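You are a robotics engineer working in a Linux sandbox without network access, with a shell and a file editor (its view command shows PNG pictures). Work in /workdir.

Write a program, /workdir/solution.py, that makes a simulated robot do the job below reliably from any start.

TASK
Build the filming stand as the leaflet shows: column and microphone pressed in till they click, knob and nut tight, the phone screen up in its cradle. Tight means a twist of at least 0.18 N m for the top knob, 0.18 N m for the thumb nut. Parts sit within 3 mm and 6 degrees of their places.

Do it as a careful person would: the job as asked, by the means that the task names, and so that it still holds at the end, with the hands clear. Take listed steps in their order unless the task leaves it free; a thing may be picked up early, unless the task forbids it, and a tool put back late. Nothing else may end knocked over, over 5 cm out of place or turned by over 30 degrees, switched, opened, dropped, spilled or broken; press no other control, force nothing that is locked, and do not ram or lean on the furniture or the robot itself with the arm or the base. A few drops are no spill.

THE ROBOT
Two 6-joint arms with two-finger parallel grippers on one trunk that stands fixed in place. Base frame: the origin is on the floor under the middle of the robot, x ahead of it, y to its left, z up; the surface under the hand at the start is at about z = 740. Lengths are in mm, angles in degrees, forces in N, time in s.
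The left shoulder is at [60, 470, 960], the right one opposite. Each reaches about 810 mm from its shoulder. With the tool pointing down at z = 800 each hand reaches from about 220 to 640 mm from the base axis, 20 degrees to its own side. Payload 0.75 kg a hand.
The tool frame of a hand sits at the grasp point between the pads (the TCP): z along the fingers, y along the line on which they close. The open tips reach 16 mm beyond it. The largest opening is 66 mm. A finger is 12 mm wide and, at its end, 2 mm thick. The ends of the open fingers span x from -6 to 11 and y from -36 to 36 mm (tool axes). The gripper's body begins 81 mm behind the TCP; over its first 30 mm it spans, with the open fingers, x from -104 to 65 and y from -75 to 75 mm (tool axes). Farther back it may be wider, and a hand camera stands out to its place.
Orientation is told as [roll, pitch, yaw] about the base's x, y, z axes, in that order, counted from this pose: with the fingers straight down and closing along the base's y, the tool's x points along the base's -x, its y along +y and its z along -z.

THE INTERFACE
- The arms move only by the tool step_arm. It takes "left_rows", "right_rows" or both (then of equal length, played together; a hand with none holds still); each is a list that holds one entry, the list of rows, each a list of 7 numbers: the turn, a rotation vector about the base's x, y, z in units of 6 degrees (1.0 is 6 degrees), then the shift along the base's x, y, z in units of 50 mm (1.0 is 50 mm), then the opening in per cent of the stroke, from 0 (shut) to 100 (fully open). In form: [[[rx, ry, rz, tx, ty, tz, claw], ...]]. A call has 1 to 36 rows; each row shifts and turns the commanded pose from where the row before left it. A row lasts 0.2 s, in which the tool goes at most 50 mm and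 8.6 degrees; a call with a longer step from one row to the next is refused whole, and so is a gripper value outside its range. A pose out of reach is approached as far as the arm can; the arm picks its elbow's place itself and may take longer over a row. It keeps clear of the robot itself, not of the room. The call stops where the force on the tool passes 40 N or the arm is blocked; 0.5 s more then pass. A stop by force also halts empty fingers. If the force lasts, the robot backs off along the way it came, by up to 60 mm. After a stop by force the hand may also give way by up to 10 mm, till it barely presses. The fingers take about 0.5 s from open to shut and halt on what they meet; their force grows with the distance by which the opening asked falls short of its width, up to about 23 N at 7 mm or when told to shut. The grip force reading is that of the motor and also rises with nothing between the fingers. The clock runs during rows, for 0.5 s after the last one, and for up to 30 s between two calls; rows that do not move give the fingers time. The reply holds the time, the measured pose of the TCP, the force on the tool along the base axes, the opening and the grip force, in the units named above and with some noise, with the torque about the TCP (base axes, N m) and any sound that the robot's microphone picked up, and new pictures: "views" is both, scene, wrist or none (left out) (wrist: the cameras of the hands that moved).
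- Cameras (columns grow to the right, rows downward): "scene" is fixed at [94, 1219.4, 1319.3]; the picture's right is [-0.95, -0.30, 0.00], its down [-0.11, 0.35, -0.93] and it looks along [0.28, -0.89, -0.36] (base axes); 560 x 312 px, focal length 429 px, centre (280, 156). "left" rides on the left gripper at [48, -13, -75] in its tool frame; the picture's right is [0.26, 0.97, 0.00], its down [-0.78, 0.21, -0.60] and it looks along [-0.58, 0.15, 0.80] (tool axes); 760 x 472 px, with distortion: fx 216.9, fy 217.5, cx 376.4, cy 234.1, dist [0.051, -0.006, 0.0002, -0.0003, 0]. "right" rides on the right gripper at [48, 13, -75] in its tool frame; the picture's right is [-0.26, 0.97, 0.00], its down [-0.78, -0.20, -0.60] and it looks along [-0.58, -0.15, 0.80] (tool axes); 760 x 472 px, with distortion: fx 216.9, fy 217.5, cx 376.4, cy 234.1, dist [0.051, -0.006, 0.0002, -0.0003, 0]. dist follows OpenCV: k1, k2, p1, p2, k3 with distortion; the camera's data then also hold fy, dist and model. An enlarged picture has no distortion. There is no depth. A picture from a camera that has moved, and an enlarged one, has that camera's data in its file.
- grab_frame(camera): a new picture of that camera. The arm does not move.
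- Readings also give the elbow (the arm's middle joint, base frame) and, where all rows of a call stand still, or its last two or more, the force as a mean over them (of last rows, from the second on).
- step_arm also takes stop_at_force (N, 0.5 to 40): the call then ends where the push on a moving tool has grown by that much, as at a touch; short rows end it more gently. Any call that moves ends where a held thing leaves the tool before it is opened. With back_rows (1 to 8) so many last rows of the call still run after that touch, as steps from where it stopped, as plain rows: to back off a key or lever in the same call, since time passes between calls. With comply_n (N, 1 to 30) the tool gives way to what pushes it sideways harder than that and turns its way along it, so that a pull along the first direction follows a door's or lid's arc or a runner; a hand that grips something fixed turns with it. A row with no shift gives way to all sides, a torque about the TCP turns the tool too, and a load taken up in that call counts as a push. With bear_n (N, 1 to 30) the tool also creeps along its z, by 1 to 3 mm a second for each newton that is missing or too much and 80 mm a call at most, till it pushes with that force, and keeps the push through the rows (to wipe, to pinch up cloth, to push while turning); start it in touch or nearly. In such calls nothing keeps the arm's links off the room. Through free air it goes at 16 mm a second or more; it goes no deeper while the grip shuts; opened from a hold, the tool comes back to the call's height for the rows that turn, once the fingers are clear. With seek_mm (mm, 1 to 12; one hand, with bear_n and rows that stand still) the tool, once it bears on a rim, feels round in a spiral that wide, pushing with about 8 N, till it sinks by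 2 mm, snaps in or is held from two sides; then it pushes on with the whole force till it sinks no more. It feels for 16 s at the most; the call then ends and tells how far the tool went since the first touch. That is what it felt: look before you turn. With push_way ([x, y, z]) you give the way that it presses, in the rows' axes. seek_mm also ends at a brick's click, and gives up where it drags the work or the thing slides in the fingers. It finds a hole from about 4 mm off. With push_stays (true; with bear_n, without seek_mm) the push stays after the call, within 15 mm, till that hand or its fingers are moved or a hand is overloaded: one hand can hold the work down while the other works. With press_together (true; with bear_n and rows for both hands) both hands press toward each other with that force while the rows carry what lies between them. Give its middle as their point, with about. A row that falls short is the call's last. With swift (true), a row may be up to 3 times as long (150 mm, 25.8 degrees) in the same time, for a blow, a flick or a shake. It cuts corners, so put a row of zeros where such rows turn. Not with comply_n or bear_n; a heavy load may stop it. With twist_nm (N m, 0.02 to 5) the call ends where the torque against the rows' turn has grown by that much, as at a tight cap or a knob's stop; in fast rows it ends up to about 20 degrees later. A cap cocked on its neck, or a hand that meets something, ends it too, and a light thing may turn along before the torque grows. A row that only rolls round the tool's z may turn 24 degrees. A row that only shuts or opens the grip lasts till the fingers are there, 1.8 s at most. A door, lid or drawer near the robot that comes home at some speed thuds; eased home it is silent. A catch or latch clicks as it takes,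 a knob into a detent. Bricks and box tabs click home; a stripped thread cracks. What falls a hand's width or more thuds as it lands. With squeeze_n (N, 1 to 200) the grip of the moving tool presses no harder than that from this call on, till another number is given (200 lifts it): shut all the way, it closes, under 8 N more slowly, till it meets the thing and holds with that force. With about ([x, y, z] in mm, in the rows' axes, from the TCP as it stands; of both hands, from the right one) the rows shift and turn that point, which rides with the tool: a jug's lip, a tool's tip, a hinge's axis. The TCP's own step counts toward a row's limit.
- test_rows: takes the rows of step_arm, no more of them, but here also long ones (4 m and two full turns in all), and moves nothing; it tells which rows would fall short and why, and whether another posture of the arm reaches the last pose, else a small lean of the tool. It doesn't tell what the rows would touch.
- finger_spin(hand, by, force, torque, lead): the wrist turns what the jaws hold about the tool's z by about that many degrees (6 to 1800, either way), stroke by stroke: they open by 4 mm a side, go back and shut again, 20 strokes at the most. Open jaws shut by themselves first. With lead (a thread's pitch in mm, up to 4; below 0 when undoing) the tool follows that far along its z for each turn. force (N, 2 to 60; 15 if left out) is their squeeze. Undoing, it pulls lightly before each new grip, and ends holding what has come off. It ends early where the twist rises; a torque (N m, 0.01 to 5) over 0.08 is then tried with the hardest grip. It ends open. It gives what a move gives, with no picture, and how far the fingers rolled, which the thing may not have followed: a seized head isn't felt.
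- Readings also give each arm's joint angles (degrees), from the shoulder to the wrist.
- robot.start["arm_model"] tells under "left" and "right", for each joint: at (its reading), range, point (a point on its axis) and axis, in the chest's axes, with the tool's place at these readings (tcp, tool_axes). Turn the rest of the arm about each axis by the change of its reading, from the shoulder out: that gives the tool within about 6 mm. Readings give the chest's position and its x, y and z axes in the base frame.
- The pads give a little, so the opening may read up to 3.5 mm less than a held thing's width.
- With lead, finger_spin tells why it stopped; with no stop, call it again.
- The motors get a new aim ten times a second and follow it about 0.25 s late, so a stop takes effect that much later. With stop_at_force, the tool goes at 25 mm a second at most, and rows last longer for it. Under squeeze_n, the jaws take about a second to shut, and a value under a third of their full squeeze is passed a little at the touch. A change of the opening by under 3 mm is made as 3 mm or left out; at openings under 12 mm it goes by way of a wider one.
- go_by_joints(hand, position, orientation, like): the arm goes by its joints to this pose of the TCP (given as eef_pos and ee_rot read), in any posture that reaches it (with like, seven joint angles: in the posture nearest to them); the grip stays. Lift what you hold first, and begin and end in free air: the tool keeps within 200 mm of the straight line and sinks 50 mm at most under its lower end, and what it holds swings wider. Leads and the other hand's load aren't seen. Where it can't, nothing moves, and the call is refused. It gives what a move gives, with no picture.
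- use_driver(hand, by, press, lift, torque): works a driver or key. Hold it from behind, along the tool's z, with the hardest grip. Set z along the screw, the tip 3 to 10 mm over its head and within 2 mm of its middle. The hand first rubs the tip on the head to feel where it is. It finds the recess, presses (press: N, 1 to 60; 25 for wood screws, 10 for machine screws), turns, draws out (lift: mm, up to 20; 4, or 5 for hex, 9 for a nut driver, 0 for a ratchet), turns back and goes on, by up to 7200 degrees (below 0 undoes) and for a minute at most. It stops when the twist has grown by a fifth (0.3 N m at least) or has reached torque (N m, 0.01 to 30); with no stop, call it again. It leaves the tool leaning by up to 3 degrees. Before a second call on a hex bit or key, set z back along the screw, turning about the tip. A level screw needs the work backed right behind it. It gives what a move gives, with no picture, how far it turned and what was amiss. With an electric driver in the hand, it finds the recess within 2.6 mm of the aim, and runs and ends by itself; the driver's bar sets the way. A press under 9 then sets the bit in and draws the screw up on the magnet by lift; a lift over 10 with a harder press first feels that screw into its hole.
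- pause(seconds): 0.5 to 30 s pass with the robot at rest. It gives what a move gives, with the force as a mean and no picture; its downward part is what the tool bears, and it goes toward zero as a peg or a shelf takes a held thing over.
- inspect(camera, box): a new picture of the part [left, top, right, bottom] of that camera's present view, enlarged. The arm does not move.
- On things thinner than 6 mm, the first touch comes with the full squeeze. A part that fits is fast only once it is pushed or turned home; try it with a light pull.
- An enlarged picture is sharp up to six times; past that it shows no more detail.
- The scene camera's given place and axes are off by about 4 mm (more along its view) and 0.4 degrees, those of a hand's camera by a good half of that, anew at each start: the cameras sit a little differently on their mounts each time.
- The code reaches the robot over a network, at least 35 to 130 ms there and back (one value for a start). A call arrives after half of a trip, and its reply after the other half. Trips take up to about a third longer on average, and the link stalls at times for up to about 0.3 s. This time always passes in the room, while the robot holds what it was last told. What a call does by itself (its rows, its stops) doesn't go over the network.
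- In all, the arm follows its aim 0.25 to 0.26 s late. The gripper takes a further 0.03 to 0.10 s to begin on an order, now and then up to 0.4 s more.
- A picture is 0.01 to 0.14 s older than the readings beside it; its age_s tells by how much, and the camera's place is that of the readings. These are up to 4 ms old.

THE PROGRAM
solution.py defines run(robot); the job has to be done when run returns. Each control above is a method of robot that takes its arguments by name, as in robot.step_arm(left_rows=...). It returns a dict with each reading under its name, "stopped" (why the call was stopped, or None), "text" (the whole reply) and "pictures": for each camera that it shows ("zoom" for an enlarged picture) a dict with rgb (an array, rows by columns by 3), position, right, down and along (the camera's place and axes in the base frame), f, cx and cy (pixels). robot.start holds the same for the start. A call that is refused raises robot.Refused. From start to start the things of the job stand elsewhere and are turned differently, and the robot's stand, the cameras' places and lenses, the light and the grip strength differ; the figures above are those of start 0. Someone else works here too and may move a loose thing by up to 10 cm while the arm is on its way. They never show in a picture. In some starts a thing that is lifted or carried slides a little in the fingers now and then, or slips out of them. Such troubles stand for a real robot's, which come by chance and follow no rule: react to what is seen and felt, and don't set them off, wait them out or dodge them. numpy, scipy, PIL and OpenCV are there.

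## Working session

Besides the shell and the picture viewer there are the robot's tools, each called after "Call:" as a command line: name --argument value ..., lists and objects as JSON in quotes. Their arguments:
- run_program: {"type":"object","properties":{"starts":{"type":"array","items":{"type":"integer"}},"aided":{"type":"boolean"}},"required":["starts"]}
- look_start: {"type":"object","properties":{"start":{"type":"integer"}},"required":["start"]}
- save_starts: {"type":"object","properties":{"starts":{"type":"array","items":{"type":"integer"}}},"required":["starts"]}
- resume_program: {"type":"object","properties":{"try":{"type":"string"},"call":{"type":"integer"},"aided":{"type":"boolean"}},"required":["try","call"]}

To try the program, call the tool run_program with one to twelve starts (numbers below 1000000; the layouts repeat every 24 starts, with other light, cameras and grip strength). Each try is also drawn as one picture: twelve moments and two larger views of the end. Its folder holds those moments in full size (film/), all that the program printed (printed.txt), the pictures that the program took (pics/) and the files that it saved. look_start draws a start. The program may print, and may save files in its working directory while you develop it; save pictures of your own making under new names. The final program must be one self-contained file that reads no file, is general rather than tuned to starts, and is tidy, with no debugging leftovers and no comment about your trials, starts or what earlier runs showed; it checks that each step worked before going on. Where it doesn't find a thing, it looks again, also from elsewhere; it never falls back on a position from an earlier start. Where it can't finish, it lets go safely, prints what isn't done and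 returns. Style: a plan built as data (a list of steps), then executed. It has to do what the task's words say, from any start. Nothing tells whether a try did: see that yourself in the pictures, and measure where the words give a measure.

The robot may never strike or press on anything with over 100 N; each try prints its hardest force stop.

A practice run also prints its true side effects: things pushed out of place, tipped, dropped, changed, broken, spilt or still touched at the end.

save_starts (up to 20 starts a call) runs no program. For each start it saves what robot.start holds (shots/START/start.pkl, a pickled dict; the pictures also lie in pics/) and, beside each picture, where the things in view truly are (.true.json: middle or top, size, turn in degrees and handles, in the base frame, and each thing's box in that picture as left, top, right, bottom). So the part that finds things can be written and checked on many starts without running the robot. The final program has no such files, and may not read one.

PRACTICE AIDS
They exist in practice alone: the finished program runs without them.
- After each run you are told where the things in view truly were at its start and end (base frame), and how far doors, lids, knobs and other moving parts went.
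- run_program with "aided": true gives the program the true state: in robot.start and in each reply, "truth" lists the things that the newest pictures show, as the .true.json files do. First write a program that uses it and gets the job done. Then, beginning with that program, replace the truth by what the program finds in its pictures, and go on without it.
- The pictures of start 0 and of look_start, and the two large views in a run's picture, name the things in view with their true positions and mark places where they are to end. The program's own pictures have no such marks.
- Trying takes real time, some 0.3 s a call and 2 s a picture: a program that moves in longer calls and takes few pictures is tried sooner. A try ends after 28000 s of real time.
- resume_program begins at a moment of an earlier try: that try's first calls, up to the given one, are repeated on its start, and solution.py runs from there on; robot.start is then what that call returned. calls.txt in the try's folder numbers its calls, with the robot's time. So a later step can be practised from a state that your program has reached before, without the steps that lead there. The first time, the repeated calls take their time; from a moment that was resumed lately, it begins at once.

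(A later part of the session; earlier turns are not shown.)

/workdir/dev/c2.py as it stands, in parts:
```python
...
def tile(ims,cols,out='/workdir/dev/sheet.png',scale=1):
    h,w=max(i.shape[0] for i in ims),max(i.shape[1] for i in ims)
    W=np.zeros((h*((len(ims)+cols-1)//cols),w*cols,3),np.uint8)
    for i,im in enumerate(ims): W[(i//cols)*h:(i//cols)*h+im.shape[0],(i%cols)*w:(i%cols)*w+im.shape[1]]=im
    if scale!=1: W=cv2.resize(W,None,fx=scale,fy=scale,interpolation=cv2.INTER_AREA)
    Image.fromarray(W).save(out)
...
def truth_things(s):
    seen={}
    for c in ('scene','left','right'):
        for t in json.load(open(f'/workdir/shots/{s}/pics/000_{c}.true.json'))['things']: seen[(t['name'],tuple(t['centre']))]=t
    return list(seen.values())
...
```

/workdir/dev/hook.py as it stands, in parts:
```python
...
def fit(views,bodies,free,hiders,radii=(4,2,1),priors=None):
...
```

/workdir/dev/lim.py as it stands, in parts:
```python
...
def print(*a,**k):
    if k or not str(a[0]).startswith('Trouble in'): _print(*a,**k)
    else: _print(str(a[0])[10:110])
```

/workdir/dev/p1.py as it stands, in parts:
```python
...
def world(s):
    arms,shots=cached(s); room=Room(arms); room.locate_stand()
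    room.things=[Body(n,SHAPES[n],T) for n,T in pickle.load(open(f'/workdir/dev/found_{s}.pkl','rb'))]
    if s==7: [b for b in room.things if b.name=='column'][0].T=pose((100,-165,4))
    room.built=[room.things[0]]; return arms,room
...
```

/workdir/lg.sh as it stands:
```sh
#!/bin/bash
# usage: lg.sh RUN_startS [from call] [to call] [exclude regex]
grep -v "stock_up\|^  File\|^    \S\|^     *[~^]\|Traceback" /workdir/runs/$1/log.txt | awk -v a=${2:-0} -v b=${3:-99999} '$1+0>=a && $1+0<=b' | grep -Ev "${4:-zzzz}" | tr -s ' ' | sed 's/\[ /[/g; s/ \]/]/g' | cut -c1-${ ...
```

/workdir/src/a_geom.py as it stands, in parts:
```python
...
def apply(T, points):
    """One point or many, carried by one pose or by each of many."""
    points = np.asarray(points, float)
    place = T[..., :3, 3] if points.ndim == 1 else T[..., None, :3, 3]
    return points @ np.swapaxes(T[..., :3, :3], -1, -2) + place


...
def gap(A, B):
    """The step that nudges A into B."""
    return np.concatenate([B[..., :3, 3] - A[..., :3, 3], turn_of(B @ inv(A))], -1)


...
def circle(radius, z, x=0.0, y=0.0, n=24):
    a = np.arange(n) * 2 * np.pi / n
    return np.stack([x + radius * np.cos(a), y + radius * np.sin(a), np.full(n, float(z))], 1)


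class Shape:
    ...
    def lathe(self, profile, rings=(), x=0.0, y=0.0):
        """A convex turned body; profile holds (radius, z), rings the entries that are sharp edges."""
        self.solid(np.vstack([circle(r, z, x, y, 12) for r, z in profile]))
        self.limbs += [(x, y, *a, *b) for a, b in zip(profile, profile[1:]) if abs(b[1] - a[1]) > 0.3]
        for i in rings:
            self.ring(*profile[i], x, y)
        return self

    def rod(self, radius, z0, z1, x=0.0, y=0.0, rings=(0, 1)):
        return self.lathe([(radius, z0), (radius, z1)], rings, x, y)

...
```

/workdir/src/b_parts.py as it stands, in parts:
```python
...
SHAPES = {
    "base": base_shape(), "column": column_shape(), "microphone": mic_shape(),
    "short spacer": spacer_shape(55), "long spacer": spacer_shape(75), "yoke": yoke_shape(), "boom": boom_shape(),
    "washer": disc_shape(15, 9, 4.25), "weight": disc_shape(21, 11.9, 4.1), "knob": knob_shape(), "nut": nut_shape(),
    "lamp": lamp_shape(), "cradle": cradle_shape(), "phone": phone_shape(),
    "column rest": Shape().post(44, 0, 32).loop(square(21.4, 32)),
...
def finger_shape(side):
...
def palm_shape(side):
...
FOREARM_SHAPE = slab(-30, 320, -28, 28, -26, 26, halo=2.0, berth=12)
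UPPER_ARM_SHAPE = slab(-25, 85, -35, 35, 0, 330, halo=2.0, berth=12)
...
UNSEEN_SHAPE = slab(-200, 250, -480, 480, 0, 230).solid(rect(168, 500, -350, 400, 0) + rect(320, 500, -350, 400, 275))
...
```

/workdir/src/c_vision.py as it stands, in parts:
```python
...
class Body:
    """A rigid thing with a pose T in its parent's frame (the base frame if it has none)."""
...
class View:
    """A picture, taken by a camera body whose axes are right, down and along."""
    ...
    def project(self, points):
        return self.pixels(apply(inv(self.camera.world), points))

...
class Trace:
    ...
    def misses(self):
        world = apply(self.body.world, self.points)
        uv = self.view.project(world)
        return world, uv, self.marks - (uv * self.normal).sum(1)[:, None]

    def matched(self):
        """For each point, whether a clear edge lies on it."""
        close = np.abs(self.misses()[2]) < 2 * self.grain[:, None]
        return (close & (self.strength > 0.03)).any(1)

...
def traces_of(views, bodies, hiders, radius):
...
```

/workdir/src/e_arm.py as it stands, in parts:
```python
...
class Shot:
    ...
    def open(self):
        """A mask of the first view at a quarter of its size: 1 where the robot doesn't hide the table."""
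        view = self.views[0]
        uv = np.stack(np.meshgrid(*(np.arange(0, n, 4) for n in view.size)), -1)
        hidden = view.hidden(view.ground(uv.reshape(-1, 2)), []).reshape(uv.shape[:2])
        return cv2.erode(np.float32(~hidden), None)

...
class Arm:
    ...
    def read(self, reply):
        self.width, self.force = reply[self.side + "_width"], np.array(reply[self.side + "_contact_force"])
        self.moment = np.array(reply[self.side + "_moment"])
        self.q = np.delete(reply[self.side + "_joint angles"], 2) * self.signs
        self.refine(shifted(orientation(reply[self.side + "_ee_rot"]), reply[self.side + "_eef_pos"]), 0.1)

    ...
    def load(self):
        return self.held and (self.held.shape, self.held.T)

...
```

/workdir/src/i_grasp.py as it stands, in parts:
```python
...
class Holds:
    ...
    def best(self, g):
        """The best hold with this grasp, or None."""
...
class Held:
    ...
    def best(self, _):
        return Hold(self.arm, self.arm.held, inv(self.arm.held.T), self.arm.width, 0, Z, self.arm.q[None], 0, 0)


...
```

```bash
cd /workdir && W=220 ./lg.sh 029_start0 400 780 "  try|grip |stroke" | grep -v "look_at_load knob 0.[0-4]" | head -150; cat dev/c2.py | head -60; ls dev
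```

```text
 400 0 STATE 9
 400 0 choose ===== knob [-27. -364. -0.] r50u az-89 c2 | r50u az19 c3 [0. 0. 10.] True
 402 686 fit001 look_at knob 0.86/160 | knob[0.7 -2. -0.1 0.1 0.3 0.]
 408 694 fit002 look_at_load knob 0.64/66 | knob[-6.3 -1. 6.6 0.3 -4.2 -0.3]
 408 694 fit005 look_at_load knob 0.67/69 | knob[-3.4 -1.2 1.6 0.9 -4.7 -0.9]
 408 694 fit006 look_at_load knob 0.71/85 | knob[2.1 -1. 5. 0.3 4.4 -0.4]
 408 694 fit007 look_at_load knob 0.52/76 | knob[1. 0.4 1.3 0.7 -0.3 -0.8]
 408 694 fit008 look_at_load knob 0.64/97 | knob[-3.2 0.2 4.1 0.9 -0.1 -1.]
 408 694 fit012 look_at_load knob 0.73/74 | knob[2.6 -1.3 -1.7 1.2 -4.9 -1.3]
 408 694 fit014 look_at_load knob 0.75/40 | knob[-2.9 0.1 -1.7 0.8 1.1 -1.]
 408 694 fit017 look_at_load knob 0.65/67 | knob[-5.5 -0.9 5.6 0.3 5. -0.3]
 408 694 fit018 look_at_load knob 0.62/64 | knob[-6.7 -0.9 7.7 0.5 -13.5 -0.6]
 408 694 fit022 look_at_load knob 0.68/89 | knob[-4. -0.3 4.2 -0.5 1. 2.9]
 408 694 fit024 look_at_load knob 0.54/74 | knob[-5.5 -0.8 8.6 0.1 -0.2 2.3]
 408 694 fit026 look_at_load knob 0.53/71 | knob[-5.5 -0.8 10.8 0.2 -9.3 2.6]
 408 694 choose ===== knob [-30. -373. 39.] r50u az-89 c0 | r54u az59 c6 [-6. -4. 9.] True
 410 703 fit035 look_at_load knob 0.72/76 | knob[-2. 0.1 2.2 -0.8 -9.9 0.8]
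 410 703 fit038 look_at_load knob 0.75/80 | knob[0.9 0. -3. -0.7 -10.4 0.7]
 410 703 fit041 look_at_load knob 0.68/72 | knob[-4.9 0.2 7.4 -1. -9.3 1.1]
 410 703 fit045 look_at_load knob 0.52/63 | knob[2.3 -0.4 -0.4 1.1 8.1 -2.1]
 410 703 fit046 look_at_load knob 0.61/65 | knob[-1.4 -0.5 -2. -0.1 0.2 0.2]
 410 703 fit047 look_at_load knob 0.81/63 | knob[-1.1 -0.6 -0.5 0.5 -1.6 -0.7]
 410 703 fit049 look_at_load knob 0.57/82 | knob[1.1 -0.2 -4.2 0.6 -0. -0.9]
 410 703 fit050 look_at_load knob 0.74/78 | knob[-0.4 0. 2.1 -0.7 -0.3 0.7]
 410 703 fit051 look_at_load knob 0.69/72 | knob[-3.5 0.2 2.5 -1. -19.3 1.1]
 410 703 fit052 look_at_load knob 0.76/80 | knob[1.4 0.1 2.2 -0.8 9.2 0.7]
 410 703 fit054 look_at_load knob 0.72/75 | knob[3.1 0.1 2.6 -0.9 18.7 0.7]
 410 703 fit055 look_at_load knob 0.54/75 | knob[-1.5 0.8 -3. 0. 2. -0.4]
 410 703 fit057 look_at_load knob 0.50/74 | knob[-5.7 -0.6 2.9 0.1 -3.3 1.7]
 410 703 fit063 look_at_load knob 0.52/78 | knob[3.3 0.2 -8.3 1.7 -6.4 2.9]
 410 703 TROUBLE no hand can bring the knob to its place
 447 773 fit075 look_at_load knob 0.61/43 | knob[0.7 -0.1 1.8 -0.1 7.8 0.2]
 447 773 fit076 look_at_load knob 0.96/78 | knob[3.8 1. -3. -0.1 -4.4 0.]
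 447 773 choose ===== knob [-195. -506. 325.] r7u az29 c0 | r48u az21 c5 [-1. -1. 10.] True
 449 794 fit077 look_at_load knob 0.65/66 | knob[-4.1 -0.3 4.9 -0.4 -3. 0.3]
 449 794 fit080 look_at_load knob 0.78/80 | knob[-1.1 -0.4 -0.2 -0. -3.1 0.]
 449 794 fit081 look_at_load knob 0.61/73 | knob[5.4 -0.2 -2.2 0.2 2. -0.2]
 449 794 fit082 look_at_load knob 0.66/84 | knob[2.8 0.3 2.1 0.1 2.8 -0.1]
 449 794 fit083 look_at_load knob 0.55/73 | knob[-2.9 -0.5 1.7 -2.4 -2.4 2.4]
 449 794 fit084 look_at_load knob 0.63/73 | knob[-1.4 0.1 1.5 1.1 -1.8 -1.2]
 449 794 fit085 look_at_load knob 0.62/72 | knob[2. -0.6 -6.1 1.4 -1.4 -1.5]
 449 794 fit087 look_at_load knob 0.82/83 | knob[5. -0.7 -3.4 0.2 -3.2 -0.2]
 449 794 choose ===== knob [46. 6. 251.] r48u az41 c0 | r45u az32 c1 [-8. -5. 11.] True
 451 797 fit088 look_at_load knob 0.69/72 | knob[0.1 -0.4 -0.1 -0.1 0.1 0.1]
 451 797 fit091 look_at_load knob 0.69/74 | knob[3.1 -0.6 -5.5 -0.1 -0.2 0.1]
 451 797 fit093 look_at_load knob 0.53/66 | knob[6.2 0. -3.6 0.7 1.2 -0.8]
 451 797 fit094 look_at_load knob 0.68/73 | knob[-2.8 -0.5 5. -0.5 0.6 0.5]
 451 797 fit095 look_at_load knob 0.71/80 | knob[5.2 -0.7 -7.1 1.5 3.7 -1.5]
 451 797 fit096 look_at_load knob 0.58/50 | knob[1.2 0.1 -1.3 -0.3 -5.1 0.2]
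 451 797 fit098 look_at_load knob 0.59/65 | knob[8.6 -0.7 -8.1 -0.2 -0.8 0.1]
 451 797 fit099 look_at_load knob 0.50/59 | knob[-1.9 -0.5 -1.6 -0.8 6.8 1.1]
 451 797 fit100 look_at_load knob 0.52/45 | knob[-3.6 0.6 3.4 -0.7 5.2 0.8]
 451 797 fit101 look_at_load knob 0.51/72 | knob[4.1 0.8 0.4 1.6 0.6 -1.6]
 451 797 fit102 look_at_load knob 0.62/95 | knob[0.1 0.3 -3.9 0.4 5.6 -0.4]
 451 797 fit103 look_at_load knob 0.69/74 | knob[2.4 -0.5 0. -0.1 9.8 0.2]
 451 797 fit104 look_at_load knob 0.68/71 | knob[-2. -0.4 -0.1 -0.3 -9.5 0.3]
 451 797 fit105 look_at_load knob 0.74/79 | knob[4.5 -0.6 0.8 -0.1 19.4 0.3]
 451 797 fit106 look_at_load knob 0.68/73 | knob[-3.8 -0.4 0.1 -1. -18.9 1.1]
 451 797 fit108 look_at_load knob 0.55/87 | knob[2.3 1.7 -9.4 -1. -6.3 2.7]
 451 797 fit112 look_at_load knob 0.52/64 | knob[3.4 -0.3 0.7 -0.1 -3.3 -1.2]
 451 797 fit113 look_at_load knob 0.54/67 | knob[5. -0.3 1.2 -0.3 -3.6 -0.1]
 451 797 fit117 look_at_load knob 0.52/48 | knob[4.3 -0.2 2.1 0. 1. 0.]
 451 797 fit119 look_at_load knob 0.53/61 | knob[3.1 -0.1 3.6 1. 0.3 1.]
 451 797 fit120 look_at_load knob 0.69/75 | knob[2.1 -0. -4. 0.2 13.4 0.]
 454 806 fit121 study knob 0.34/73 column 0.86/82 long s 0.81/111 boom 0.92/715 washer 0.85/235 | base[2.4 0.6 0. 0. -0. -0.2] hand[-1.4 -1.2 -0.9 -0.1 0.3 -0.3] hand[-1. 0.6 0.6 -0.1 0.4 0.3] knob[-0.2 0.8 -0.4 -1.7 -1.
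 457 808 fit122 study knob 0.32/64 column 0.72/66 long s 0.83/104 boom 0.89/667 washer 0.94/262 | base[0.6 -0.1 -0. 0. -0. -0.2] hand[-0.2 0.8 -0.4 -0.7 0.3 -0.1] hand[-0.4 -0.6 0.9 0.6 0.3 0.1] knob[1.3 0.1 -1.3 -0.7 2.
 457 808 TROUBLE the knob doesn't show clearly over its seat
 495 875 fit123 look_at_load knob 0.64/67 | knob[-0.5 -0.2 0.9 1.7 -0.3 -1.7]
 495 875 fit126 look_at_load knob 0.64/67 | knob[2.3 -0.3 -4.3 1.6 -0.8 -1.6]
 495 875 fit128 look_at_load knob 0.51/78 | knob[6.6 1.7 -6.6 2.3 -1.3 -2.2]
 495 875 fit129 look_at_load knob 0.59/62 | knob[-3.5 -0. 6.1 1.5 -0. -1.5]
 495 875 fit133 look_at_load knob 0.64/69 | knob[7.3 -0.8 -6.2 1.7 -1.5 -1.6]
 495 875 fit135 look_at_load knob 0.53/38 | knob[-2.5 0.4 1.5 1.3 5. -1.6]
 495 875 fit136 look_at_load knob 0.54/75 | knob[5.5 1.7 -2.7 2.3 2.6 -2.5]
 495 875 fit137 look_at_load knob 0.63/89 | knob[-3.7 1. 2. 1.7 4.2 -2.]
 495 875 fit138 look_at_load knob 0.62/65 | knob[1.2 0. 0.9 1.3 8.5 -1.3]
 495 875 fit139 look_at_load knob 0.65/68 | knob[-2.5 -0.3 1.2 1.6 -9.8 -1.7]
 495 875 fit140 look_at_load knob 0.58/60 | knob[3.1 0.1 1.3 1.2 17.8 -1.2]
 495 875 fit141 look_at_load knob 0.78/92 | knob[-2.2 0.3 -1. 0.9 -9.5 -1.2]
 495 875 fit145 look_at_load knob 0.51/78 | knob[-1.3 0.3 -3.5 0.3 -12.1 -0.8]
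 495 875 fit148 look_at_load knob 0.51/62 | knob[4.2 0.3 -1.1 0.5 -4.7 0.2]
 495 875 choose ===== knob [-192. -507. 323.] r7u az30 c0 | r57u az-0 c8 [-5. -4. 9.] True
 497 898 fit156 look_at_load knob 0.70/73 | knob[-2.1 -0.8 2.8 0.4 -9.8 -0.4]
 497 898 fit157 look_at_load knob 0.50/60 | knob[-4.8 -0.7 3. -0.2 5.5 0.3]
 497 898 fit158 look_at_load knob 0.65/86 | knob[-4.9 -1.2 -0.5 0.8 -3.5 -1.]
 497 898 fit159 look_at_load knob 0.69/73 | knob[0.8 -0.8 -2.5 1.2 -10.4 -1.3]
 497 898 fit162 look_at_load knob 0.66/83 | knob[-1. 0. 2.8 -1.9 2.1 2.8]
 497 898 fit163 look_at_load knob 0.67/62 | knob[1.2 0.7 2.2 0.7 -4.4 -0.9]
 497 898 fit166 look_at_load knob 0.53/86 | knob[1.2 -1.5 -1.7 0.2 17.2 -0.7]
 497 898 fit168 look_at_load knob 0.63/37 | knob[-1.2 0.1 -0.3 0.5 -2.2 -0.7]
 497 898 fit170 look_at_load knob 0.77/112 | knob[-5. 1.1 3.4 0.7 -5.7 -0.9]
 497 898 choose ===== knob [24. 1. 253.] r57u az20 c0 | r52u az1 c21 [3. 1. 9.] True
 499 901 fit171 look_at_load knob 0.76/102 | knob[-0.8 -0.3 1.1 0.3 -0.4 -0.3]
 499 901 fit173 look_at_load knob 0.50/58 | knob[2. -0.2 -0.2 -0.4 -0.9 0.4]
 499 901 fit174 look_at_load knob 0.75/77 | knob[-3.3 -1.2 2.8 0.8 -4.1 -0.9]
 499 901 fit175 look_at_load knob 0.50/61 | knob[3.1 -0.9 0.8 0.4 1. -0.5]
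 499 901 fit177 look_at_load knob 0.75/120 | knob[0.4 2.1 0.5 -0. 1.9 -0.]
 499 901 fit178 look_at_load knob 0.64/75 | knob[-3.2 -0.4 3.7 1. -2.5 -1.1]
 499 901 fit179 look_at_load knob 0.64/74 | knob[0.5 -0.7 -4.8 1.1 -2.3 -1.3]
 499 901 fit181 look_at_load knob 0.74/75 | knob[2.7 -1.2 -0.5 0.8 -4.5 -0.9]
 499 901 fit183 look_at_load knob 0.76/38 | knob[-2.6 0.1 -0.9 0.1 1.3 -0.1]
 499 901 fit184 look_at_load knob 0.51/73 | knob[0.6 -0.6 3.5 0.5 0.2 -0.6]
 499 901 fit185 look_at_load knob 0.59/101 | knob[-2.1 -0.1 -1.4 0. 3.7 -0.]
 499 901 fit186 look_at_load knob 0.78/124 | knob[1.6 0.5 -2.6 0. 10.2 -0.]
 502 908 fit187 study knob 0.60/130 column 0.62/64 long s 0.86/75 boom 0.90/655 washer 0.50/129 | base[1.7 -0.7 -0. -0. -0. -0.3] hand[0.6 -0.4 -1.1 -0.2 0.7 0.] hand[-2.3 1.1 1.2 0.3 -0. -0.1] knob[1.7 0.9 -2.3 -0.2 0.7
 505 910 fit188 study knob 0.67/140 column 0.53/48 long s 0.74/74 boom 0.93/617 washer 0.90/230 | base[1.7 0.4 0. -0. -0. -0.2] hand[-2.7 0.3 -0.4 -0. 0.2 -0.2] hand[1. -0.6 0.1 0. 0.6 0.3] knob[-2.4 -1.3 3.5 -0.1 -0.6 0
 509 916 enter 0 None sank 0.91 [2.48 -0.31 11.99 -0.03 -0.66 0.18]
 512 918 fit189 study knob 0.58/117 column 0.55/51 long s 0.92/73 boom 0.94/624 washer 0.90/233 | base[-0. 0.3 -0. -0. -0. -0.4] hand[-0.1 0.3 0.2 -0.6 0.4 -0.] hand[0.1 -0.6 1.3 0.6 0.2 0.1] knob[-0.3 -0.1 0.4 -0.2 -0.5
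 517 926 dipped [2.02 -0.91 12.5 0.13 6.64 0.01] 12.90
 518 927 drawn [-0.36 -0.98 12.61 0.41 6.6 -0.17]
 519 929 enter 1 [1. 0. 0.] sank 4.07 [0.66 -0.14 8.83 0.07 -0.08 0.09]
 519 929 TROUBLE the right arm can't reach that far
 557 995 fit190 look_at_load knob 0.60/61 | knob[-6.5 -1.1 8.1 0.6 -3.5 -0.6]
 557 995 fit193 look_at_load knob 0.69/70 | knob[-3.5 -1.2 2.8 0.5 -3.9 -0.6]
 557 995 fit195 look_at_load knob 0.60/88 | knob[2.6 2. -2. -0.2 0.8 0.3]
 557 995 fit196 look_at_load knob 0.51/85 | knob[-0.1 -0.3 0.8 0.5 1.9 -0.6]
 557 995 fit200 look_at_load knob 0.66/68 | knob[2.2 -1.1 -0.4 0.3 -4.9 -0.2]
 557 995 fit205 look_at_load knob 0.62/83 | knob[-0.6 -0.4 -0. 0.4 9.3 -0.4]
 557 995 fit206 look_at_load knob 0.59/70 | knob[-3.4 -0.7 4.8 -0.7 -0.3 1.2]
 557 995 fit210 look_at_load knob 0.68/91 | knob[-4.1 -0.6 6.7 -0.6 0.8 4.1]
 557 995 fit212 look_at_load knob 0.55/72 | knob[-4. -0.5 9.2 0.1 -1.7 1.3]
 557 995 fit218 look_at_load knob 0.70/88 | knob[-3.4 -0.3 1.4 0.6 -4.8 1.2]
 557 995 fit220 look_at_load knob 0.68/86 | knob[-2.6 -0.5 3.2 1.1 -13.6 1.9]
 557 995 TROUBLE no hand can bring the knob to its place
 592 1070 fit223 look_at_load knob 0.59/86 | knob[0.6 0.7 -1.3 0.6 -1.1 1.4]
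 592 1070 fit224 look_at_load knob 0.50/68 | knob[0.9 0. 2.4 0.1 -2.2 0.2]
 592 1070 fit226 look_at_load knob 0.60/84 | knob[2.8 -0.4 -4.8 0.5 1.2 1.1]
 592 1070 fit229 look_at_load knob 0.54/79 | knob[-1.8 1.5 2.8 0.8 -2.7 1.9]
 592 1070 fit230 look_at_load knob 0.54/73 | knob[-3.4 0.3 -0.8 -0. -1.5 -0.1]
 592 1070 fit233 look_at_load knob 0.64/88 | knob[8.7 -0.6 -7.9 0.8 2. 1.6]
 592 1070 fit238 look_at_load knob 0.56/82 | knob[0.4 1.2 -3.2 0.4 7.2 1.3]
 592 1070 fit239 look_at_load knob 0.61/87 | knob[0.9 0.1 0.6 0.7 -9.6 1.1]
 592 1070 fit241 look_at_load knob 0.60/80 | knob[0.8 -0.7 3.2 1.3 -17.1 2.]
 592 1070 fit242 look_at_load knob 0.52/80 | knob[0.8 1. -0.9 -0.1 6.4 1.6]
 592 1070 fit246 look_at_load knob 0.52/79 | knob[2.6 0.2 4.2 0. 6.8 -0.2]
 592 1070 fit248 look_at_load knob 0.74/86 | knob[-0.8 -0.4 7.6 -0.1 4.1 0.1]
 592 1070 fit250 look_at_load knob 0.58/58 | knob[-4.2 -0.5 10.5 0.3 0.4 -0.3]
 592 1070 fit252 look_at_load knob 0.58/59 | knob[-4.2 -0.5 9.7 0.2 9.8 -0.3]
 592 1070 fit253 look_at_load knob 0.57/80 | knob[-7.6 -1.2 7.4 2. 15.4 -0.9]
 592 1070 fit255 look_at_load knob 0.61/83 | knob[-6.3 -1.3 4.8 1.4 7.5 -0.8]
 592 1070 choose ===== knob [-196. -505. 325.] r7u az27 c0 | r60u az68 c49 [-4. -1. 9.] True
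 594 1092 fit256 look_at_load knob 0.70/71 | knob[-3.8 -0.3 4.8 1.1 -13.3 -1.1]
 594 1092 fit257 look_at_load knob 0.71/90 | knob[-9.1 -0.1 2.8 -0.3 -11. 0.4]
 594 1092 fit259 look_at_load knob 0.75/76 | knob[-0.7 -0.4 -0.6 1.4 -13.6 -1.5]
 594 1092 fit261 look_at_load knob 0.54/83 | knob[6.4 0.4 2.1 0.1 11.9 -0.4]
 594 1092 fit262 look_at_load knob 0.71/86 | knob[-2.6 0. 4.8 2.5 0.7 -4.2]
 594 1092 fit267 look_at_load knob 0.66/80 | knob[-1.4 0. -1.2 0.1 -0. -0.2]
 594 1092 fit268 look_at_load knob 0.64/69 | knob[-2.2 1.2 3.2 0.2 -0. -0.3]
 594 1092 fit269 look_at_load knob 0.51/75 | knob[1.9 1.7 5.7 0.3 -3.6 -0.4]
 594 1092 fit270 look_at_load knob 0.69/98 | knob[-6.1 1.1 5. 1.1 -8.4 -1.4]
import sys,pickle,json,time,glob,os
for f in sorted(glob.glob('/workdir/src/*.py')): exec(compile(open(f).read(),f,'exec'))
from PIL import Image
def overlay(view,bodies,hiders,S=1,gamma=.7,flip=True):
    im=cv2.resize((255*(view.rgb/255.)**gamma).astype(np.uint8),None,fx=S,fy=S,interpolation=cv2.INTER_CUBIC)
    for t in traces_of([view],bodies,hiders,1):
        uv=t.misses()[1]
        for q,m in zip(uv,t.matched()): cv2.circle(im,(int(((q[0]+.5)*S-.5)*16),int(((q[1]+.5)*S-.5)*16)),14,(0,255,0) if m else (255,0,0),-1,cv2.LINE_AA,4)
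    return np.ascontiguousarray(im[::-1,::-1]) if flip else im
def tile(ims,cols,out='/workdir/dev/sheet.png',scale=1):
    h,w=max(i.shape[0] for i in ims),max(i.shape[1] for i in ims)
    W=np.zeros((h*((len(ims)+cols-1)//cols),w*cols,3),np.uint8)
    for i,im in enumerate(ims): W[(i//cols)*h:(i//cols)*h+im.shape[0],(i%cols)*w:(i%cols)*w+im.shape[1]]=im
    if scale!=1: W=cv2.resize(W,None,fx=scale,fy=scale,interpolation=cv2.INTER_AREA)
    Image.fromarray(W).save(out)
NAMES={'stand base':'base','square column':'column','microphone':'microphone','short spacer':'short spacer','long spacer':'long spacer','lamp yoke':'yoke','camera boom':'boom','thick washer':'washer','counterweight':'weight','top knob':'knob','thumb nut':'nut','spot lamp':'lamp','phone cradle':'cradle','phone':'phone'}
CENTRE={'base':(0,0,21),'column':(0,0,109),'microphone':(0,0,37),'short spacer':(0,0,27.5),'long spacer':(0,0,37.5),'yoke':(-29,0,8),'boom':(-20,0,28),'washer':(0,0,4.5),'weight':(0,0,6),'knob':(0,0,12),'nut':(0,0,8),'lamp':(0,0,23),'cradle':(0,0,7.5),'phone':(0,0,4.5)}
def truth_things(s):
    seen={}
    for c in ('scene','left','right'):
        for t in json.load(open(f'/workdir/shots/{s}/pics/000_{c}.true.json'))['things']: seen[(t['name'],tuple(t['centre']))]=t
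    return list(seen.values())
def true_mat(s):
    b=[t for t in truth_things(s) if t['name']=='stand base'][0]['centre']; return pose((b[0]+15,b[1],746))
def start_of(s): return pickle.load(open(f'/workdir/shots/{s}/start.pkl','rb'))
np.set_printoptions(precision=2,suppress=True,linewidth=200)
class FakeRobot:
    class Refused(Exception): pass
    def __init__(s,start): s.start=start
def run_dir(s,n=None):
    return sorted(d for d in glob.glob(f'/workdir/runs/*_start{s}') if os.path.exists(d+'/rec.pkl') and (n is None or int(os.path.basename(d)[:3]) in np.atleast_1d(n)))[-1]
def view_of(r,camera):
    return View(dict(rgb=r['rgb'],f=r['f'][0],fy=r['f'][1],cx=r['centre'][0],cy=r['centre'][1],dist=r['k']),camera)
a3.py
ba1.pkl
ba1.py
ba2.pkl
ba2.py
c2.py
cache_0.pkl
cache_1.pkl
cache_13.pkl
cache_4.pkl
cache_5.pkl
cache_7.pkl
cache_8.pkl
cache_9.pkl
cal1.py
cfg.py
common.py
e1.py
e2.py
e3.py
ed.py
err1.py
err2.py
f1.py
found_0.pkl
found_1.pkl
found_13.pkl
found_4.pkl
found_5.pkl
found_7.pkl
found_8.pkl
found_9.pkl
fs.py
g1.py
g2.py
g3.py
grav.py
grav2.py
hook.py
hook_rec.py
kp.py
leaf.py
leaf_a.png
leaf_b.png
leaf_b2.png
lf.py
lf2.py
lf3.py
lib0.py
lib1.py
lim.py
m1.py
o2.py
ortho.py
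p1.py
p2.py
plat.py
prep.py
pshapes.py
s1.py
scenes.png
sheet.png
sheet.py
snaps.py
st.py
tab.py
x1.py
x2.py
x3.py
x4.py
x5.py
x6.py
x7.py
x8.py
x9.py
```

```bash
cd /workdir && grep -l "def thaw" dev/*.py; grep -A25 "def thaw" dev/*.py | head -50; W=170 ./lg.sh 029_start0 594 780 "  try|grip |stroke|look_at_load" | head -40
```

```text
 594 1092 choose ===== knob [38. 8. 254.] r59u az88 c0 | r47u az29 c43 [-1. -8. 11.] True
 596 1097 choose ===== knob [23. -10. 248.] r46u az49 c0 | r53u az29 c45 [4. 5. 9.] True
 601 1109 fit355 study knob 0.69/142 column 0.80/80 long s 0.86/108 boom 0.91/801 washer 0.92/261 | base[2.3 0.6 0. 0. -0. -0.3] hand[-1.2 -0.3 -1.1 -0.6 0.4 -0.3] hand[-
 604 1111 fit356 study knob 0.67/145 column 0.76/74 long s 0.84/108 boom 0.92/778 washer 0.93/255 | base[0.5 -0.3 -0. 0. -0. -0.2] hand[-0.3 0.5 0.9 0.2 0.3 -0.] knob[-0.
 608 1118 enter 0 None sank 4.47 [0.42 0.1 8.43 0.23 -0.08 -0.23]
 616 1126 fit357 study column 1.00/3 long s 0.90/87 boom 0.91/760 washer 0.92/209 knob 0.72/219 | base[-0.9 0.2 0. 0. -0. -0.1] hand[0.4 -0.1 0.3 0.3 0.1 0.1] hand[0.5 -0
 618 1126 fit358 gauge knob 0.73/268 | knob[-0.2 0. -0. -0. 0.5 -2.3]
 618 1126 GAUGE knob [0.35 0.05 7.32 0.07 1.77 -2.27]
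 618 1126 STATE 10
 618 1126 TURN l50u az-85 c9 75 r45^ az10 c0 [-22. -20. 22.] 7.32
 622 1137 fit359 study base 0.84/908 column 0.83/108 microp 0.74/62 short 0.83/95 yoke 0.99/112 | base[-0.1 -0.3 0. -0. 0. 0.5] hand[0.1 0.3 -0.7 0.1 -0.2 -0.1] column[0.
 628 1146 brace 6 0.00 [0.9 -0.8 12.3]
 629 1148 brace 12 -0.01 [1.8 2.2 15.3]
 630 1149 brace 18 -0.03 [1.7 -1.2 20.7]
 633 1156 fit360 study column 0.00/0 long s 0.00/0 boom 0.83/184 washer 0.81/139 knob 0.69/155 | base[0. 0.1 0. 0. -0. -0.3] hand[-0. -0.1 -0.5 -0.1 0.1 0.1] knob[-0.3 -0
 776 1469 fit361 study column 0.00/0 long s 0.00/0 boom 0.95/235 washer 0.89/139 knob 0.81/180 | base[0.3 0.1 -0. -0. 0. -0.7] hand[-0.3 -0.1 0.8 0. -0. 0.1] knob[0.3 -0.
 776 1469 GAUGE [0.29 -0.15 -0.07 -0.06 -0.73 -0.]
 776 1469 STATE 11
 776 1469 choose ===== lamp [121. -254. 1.] r18u az22 c0 | r15u az87 c0 [-0. 0. 38.] True
 779 1482 fit362 look_at lamp 0.83/229 | lamp[0.3 0.5 -0. 0.2 2.2 0.1]
```

```bash
cd /workdir && cat > dev/thaw.py <<'E'
exec(open('/workdir/dev/c2.py').read())
def thaw(run,n):
    d=pickle.load(open(f'/workdir/runs/{run}/fits/{n:03d}.pkl','rb')); N=d['nodes']; B={}
    def shape(name,my):
        if my is None: return None
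        if name=='finger': return finger_shape(1 if my>0 else -1)
        if name=='hand': return palm_shape(1 if my>0 else -1)
        if name=='upper arm': return UPPER_ARM_SHAPE
        if name=='forearm': return FOREARM_SHAPE
        if name=='unseen': return UNSEEN_SHAPE
        return SHAPES[name]
    def get(i):
        if i is None: return None
        if i not in B:
            name,T,p,my=N[i]; B[i]=Body(name,shape(name,my),T.copy(),get(p))
        return B[i]
    views=[]
    for png,f,c,k,cam,bl in d['views']:
        v=View(dict(rgb=cv2.imdecode(png,1),f=f[0],fy=f[1],cx=c[0],cy=c[1],dist=k),get(cam)); v.blinders=[get(b) for b in bl]; views.append(v)
    return dict(views=views,bodies=[get(b) for b in d['bodies']],free={get(b):s for b,s in d['free'].items()},hiders=[get(b) for b in d['hiders']],radii=d['radii'],priors={get(b):T for b,T in d['priors'].items()})
def crop(view,body,hiders,bodies=None,W=420,dots=True,gamma=.55):
    uv=view.project(apply(body.world,body.shape.hull)); m=(uv.min(0)+uv.max(0))/2; h=np.ptp(uv,axis=0).max()*.68
    S=W/(2*h); M=np.array([[S,0,W/2-S*m[0]],[0,S,W/2-S*m[1]]])
    im=cv2.warpAffine((255*(view.rgb/255.)**gamma).astype(np.uint8),M,(W,W),flags=cv2.INTER_CUBIC)
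    if dots:
      for t in traces_of([view],bodies or [body],hiders,1):
        for q,ok in zip(t.misses()[1],t.matched()):
            q=M@[*q,1]; cv2.circle(im,(int(q[0]*16),int(q[1]*16)),18,(0,255,0) if ok else (255,0,0),-1,cv2.LINE_AA,4)
    return np.ascontiguousarray(im[::-1,::-1]) if view.camera.world[2,1]>0 else im
E
cat > dev/k1.py <<'E'
exec(open('/workdir/dev/thaw.py').read())
ims=[]
for n in (1,2,76,356,357,358,360,361):
    d=thaw('029_start0',n); r=fit(**d); k=[b for b in d['bodies'] if b.name=='knob'][0]
    for v in d['views'][:2 if n in(356,357) else 1]:
        ims.append(crop(v,k,d['hiders'],W=380))
tile(ims,4)
E
python3 dev/k1.py
```

```text
(no output)
```

View /workdir/dev/sheet.png

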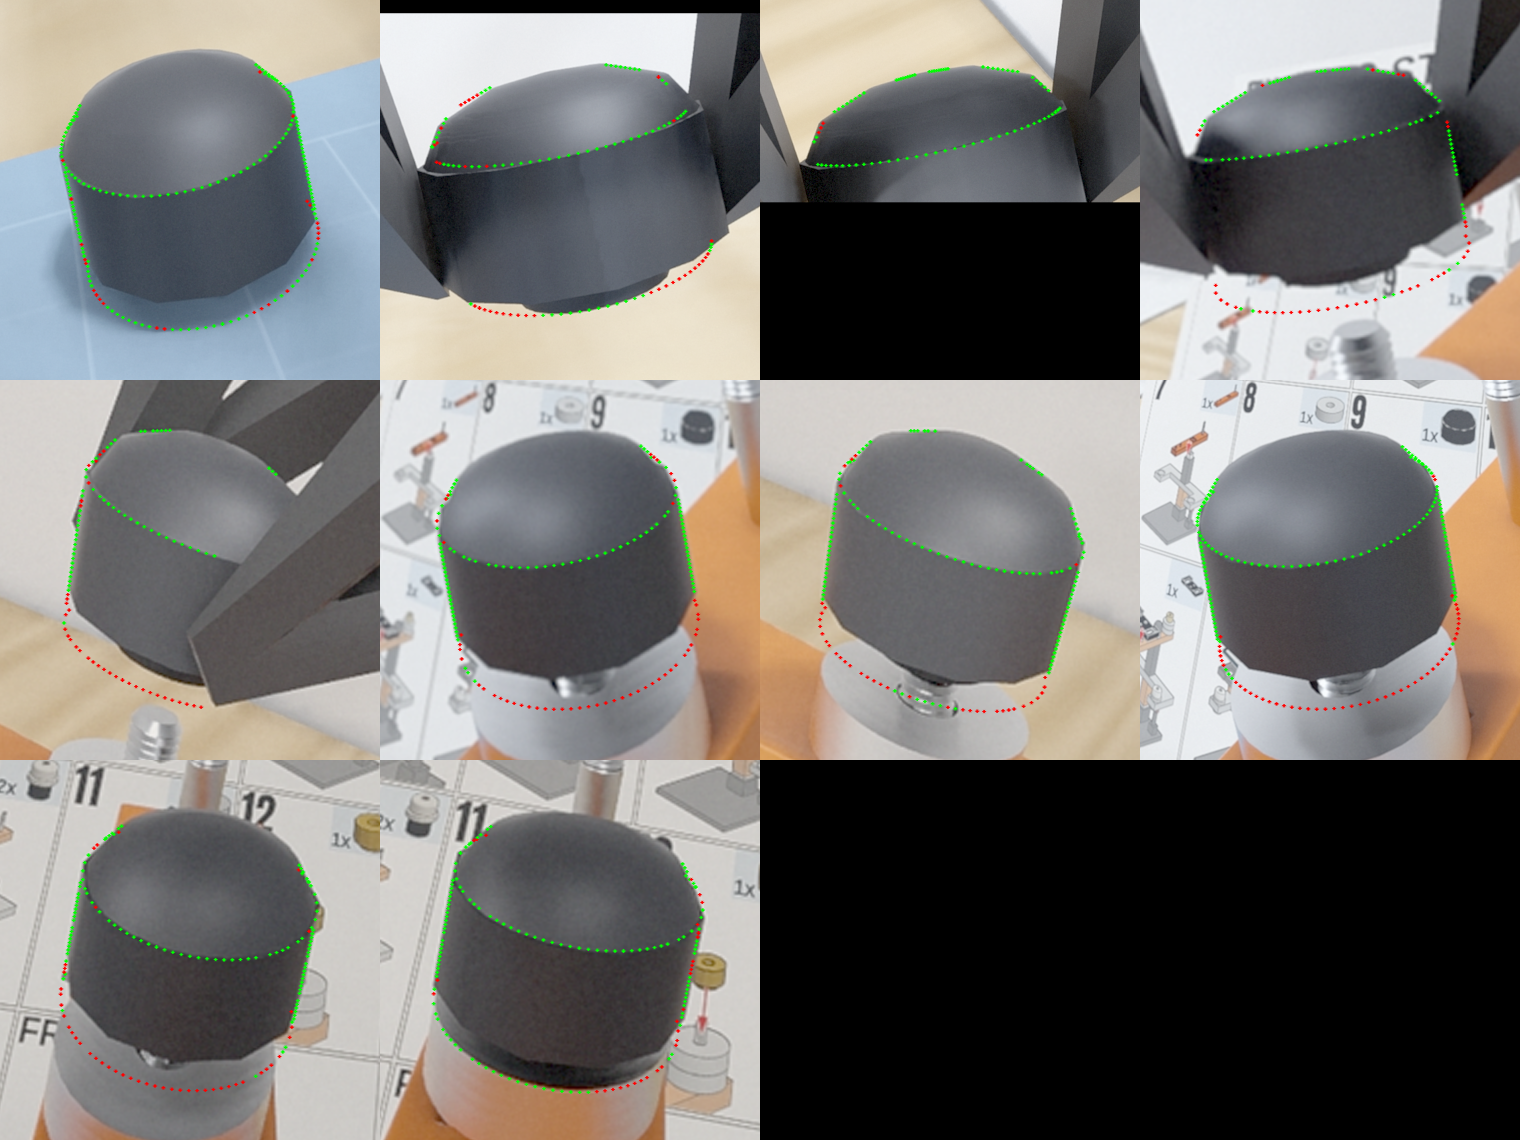

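```bash
cd /workdir && python3 - <<'E'
exec(open('/workdir/dev/c2.py').read())
for t in truth_things(0): print(t['name'],t['size'])
E
cat > dev/k2.py <<'E'
exec(open('/workdir/dev/thaw.py').read())
def mk(p):
    rb,hb,rg,zt,rd,hd=p
    a=np.radians(np.linspace(0,75,9))
    return Shape().rod(rb,0,hb,rings=[0]).rod(rg,hb,zt).lathe([(rd*np.cos(x),zt+hd*np.sin(x)) for x in a]+[(0.5,zt+hd)])
D=[thaw('029_start0',n) for n in (1,2,76,356,357,358,360,361)]
for d in D: fit(**d)
def score(p,show=False):
    S=mk(p); out=[]; ims=[]; res=[]
    for d in D:
        k=[b for b in d['bodies'] if b.name=='knob'][0]; k.shape=S; T=k.T
        r=fit(d['views'],[k],{k:(2,2,2,2,2,2)},d['hiders'],(3,1.5,.8))[k]; out.append(r[0])
        for t in traces_of(d['views'],[k],d['hiders'],.8):
            m=t.misses()[2]; i=(t.trust*np.exp(-(m/t.scale[:,None]/.5)**2)).argmax(1); e=np.abs(m[np.arange(len(m)),i])/t.scale
            res.append(np.minimum(e,.5)**2)
        if show:
            print(r,gap(T,k.T))
            for v in d['views'][:2 if len(d['views'])==2 and d['views'][0].camera is not d['views'][1].camera else 1]: ims.append(crop(v,k,d['hiders'],W=380))
        k.T=T
    if show: tile(ims,4)
    return np.concatenate(res).mean(),np.mean(out)
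p=np.array([10,4,15.7,17,15.3,7.]); best=score(p)
for st in (1,.5,.25):
  for i in range(6):
    for s in (1,-1):
        while True:
            q=p.copy(); q[i]+=s*st*(.4 if i in(2,4) else 1); v=score(q)
            if v[0]<best[0]: p,best=q,v
            else: break
  print(p,best)
score(p,True)
E
python3 dev/k2.py
```

```text
short spacer [30.0, 30.0, 55.0]
long spacer [30.0, 30.0, 75.0]
lamp yoke [234.0, 92.0, 16.0]
spot lamp [40.0, 40.0, 46.0]
spot lamp [40.0, 40.0, 46.0]
camera boom [32.0, 190.0, 56.0]
thick washer [30.0, 29.0, 9.0]
counterweight [42.0, 40.0, 12.0]
counterweight [42.0, 40.0, 12.0]
phone cradle [125.0, 63.0, 15.0]
phone [118.0, 56.0, 9.0]
square column [30.0, 30.0, 218.0]
top knob [32.0, 31.0, 24.0]
thumb nut [26.0, 25.0, 16.0]
microphone [23.0, 23.0, 74.0]
stand base [170.0, 170.0, 42.0]
[11.   4.  15.7 17.  14.9  7. ] (np.float64(0.051127153581554924), np.float64(0.814077000966556))
[11.5  4.  15.7 17.  15.1  7. ] (np.float64(0.05004127563931537), np.float64(0.8130562691375558))
[11.5  4.  15.7 17.  15.1  7. ] (np.float64(0.05004127563931537), np.float64(0.8130562691375558))
(0.8855721393034826, 178) [ 0.11  0.77  0.33  0.47 -0.09 -0.01]
(0.5960264900662252, 90) [ 3.21  0.03 -3.73  0.82  2.46 -0.83]
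(0.9861111111111112, 71) [ 0.8   0.25 -0.82 -0.12  1.25  0.17]
(0.720164609053498, 175) [-0.03  0.13 -0.01 -0.27  0.18  0.35]
(0.8554216867469879, 284) [-0.11  0.06 -0.04  0.14  0.69 -0.  ]
(0.8448275862068966, 343) [-0.03  0.06  0.    0.12  0.13  0.  ]
(0.7836734693877551, 192) [-0.15  0.01  0.03 -0.01  0.49  0.  ]
(0.8326530612244898, 204) [-1.78  0.02  0.14  0.06  1.64  0.  ]
```

View /workdir/dev/sheet.png

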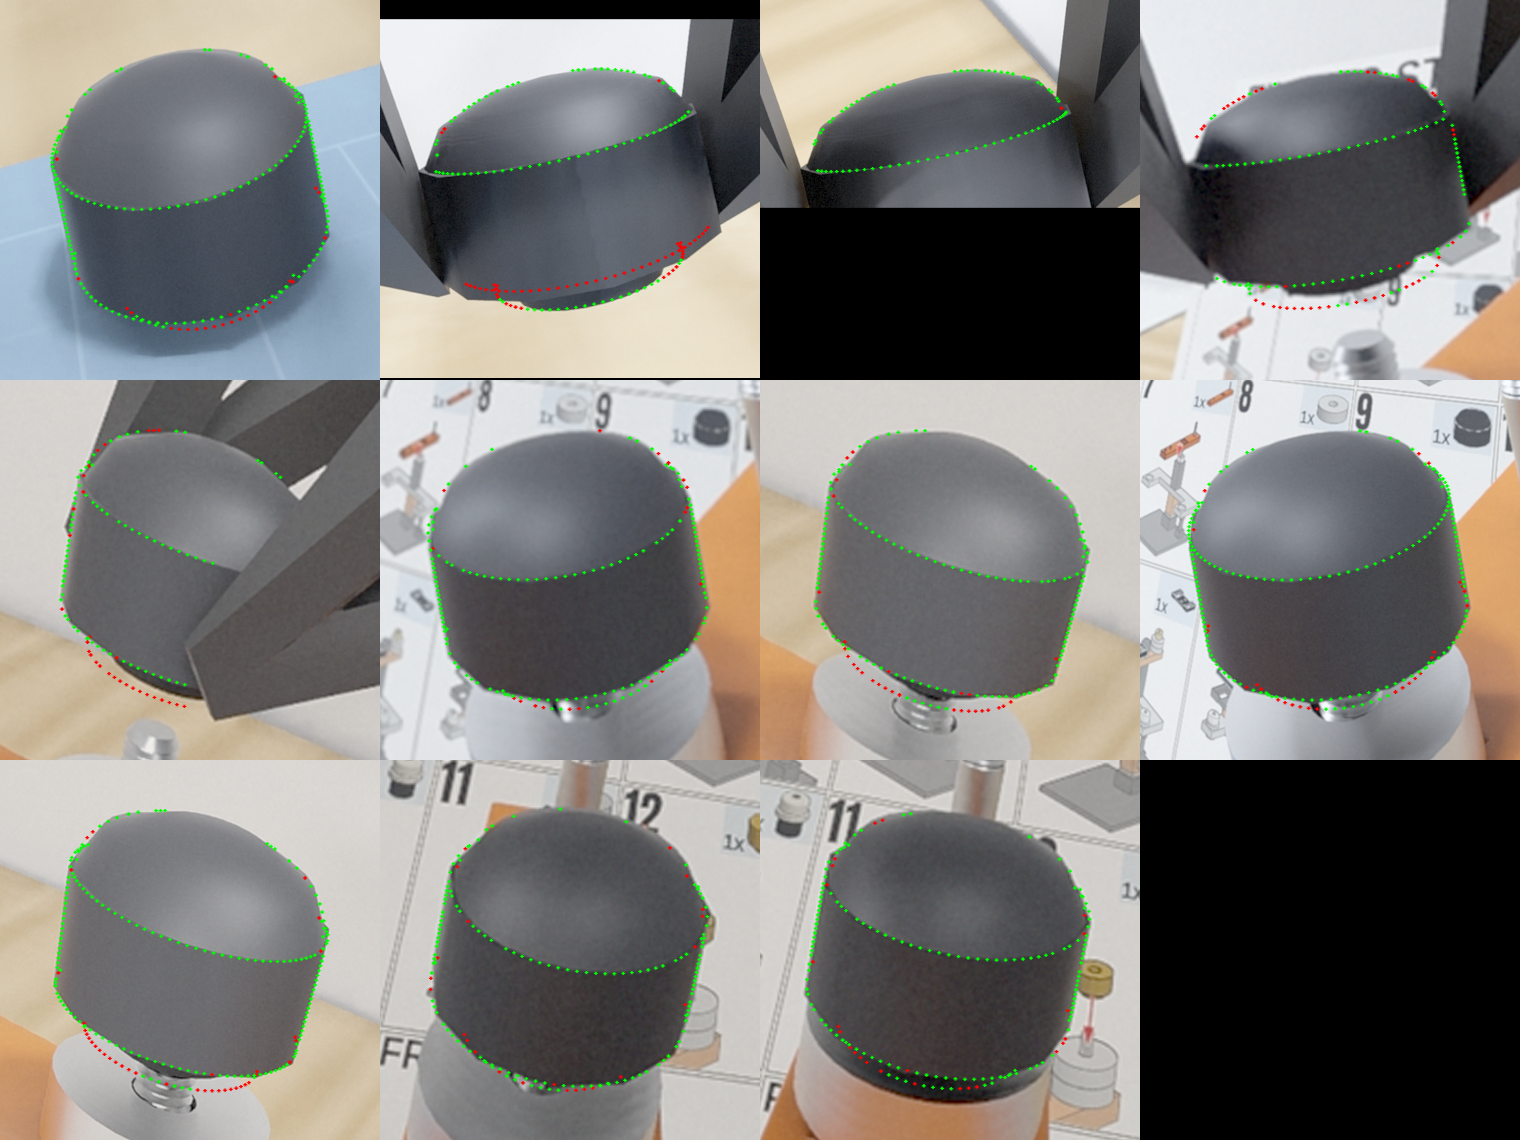

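```bash
cd /workdir && python3 - <<'E'
s=open('dev/k2.py').read()
s=s[:s.index('p=np.array([10')].replace("for d in D: fit(**d)","""S0=mk((9,3.6,15.7,17,15.1,7))
for d in D:
    k=[b for b in d['bodies'] if b.name=='knob'][0]; k.shape=S0; fit(**d)""")
s+='''
for rb in (8,9,10):
  for hb in (3,3.5,4): print(rb,hb,score((rb,hb,15.7,17,15.1,7)))
score((9,3.5,15.7,17,15.1,7),True)
'''
exec(s)
E
```

```text
8 3 (np.float64(0.056813911845122855), np.float64(0.8345497651147341))
8 3.5 (np.float64(0.05025360931836591), np.float64(0.8642875377918249))
8 4 (np.float64(0.038362442003434506), np.float64(0.9166669447342713))
9 3 (np.float64(0.05966376215726123), np.float64(0.8135358213715286))
9 3.5 (np.float64(0.047241008923679564), np.float64(0.8857743953437791))
9 4 (np.float64(0.043299684657097035), np.float64(0.8987121497961962))
10 3 (np.float64(0.06187514389391958), np.float64(0.8169087654741676))
10 3.5 (np.float64(0.054520618065207097), np.float64(0.8475268994427587))
10 4 (np.float64(0.05292410829173156), np.float64(0.844731580131628))
(0.9497206703910615, 170) [-0.05 -0.36 -0.13 -0.22 -0.03 -0.01]
(0.9857142857142858, 138) [-0.08 -0.08  0.11  0.11  0.1  -0.13]
(0.9861111111111112, 71) [ 1.01  0.36 -1.38 -0.1   0.62  0.13]
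(0.7219730941704036, 161) [ 0.    0.07  0.04 -0.19 -0.01  0.27]
(0.8557377049180328, 261) [-0.1   0.07 -0.06  0.2   0.62  0.01]
(0.875, 322) [ 0.01 -0.    0.02  0.02 -0.04 -0.01]
(0.8309859154929577, 177) [ 0.33 -0.   -0.33  0.12  0.34 -0.02]
(0.8809523809523809, 185) [ 0.1  -0.03  0.01 -0.04 -0.08 -0.  ]
```

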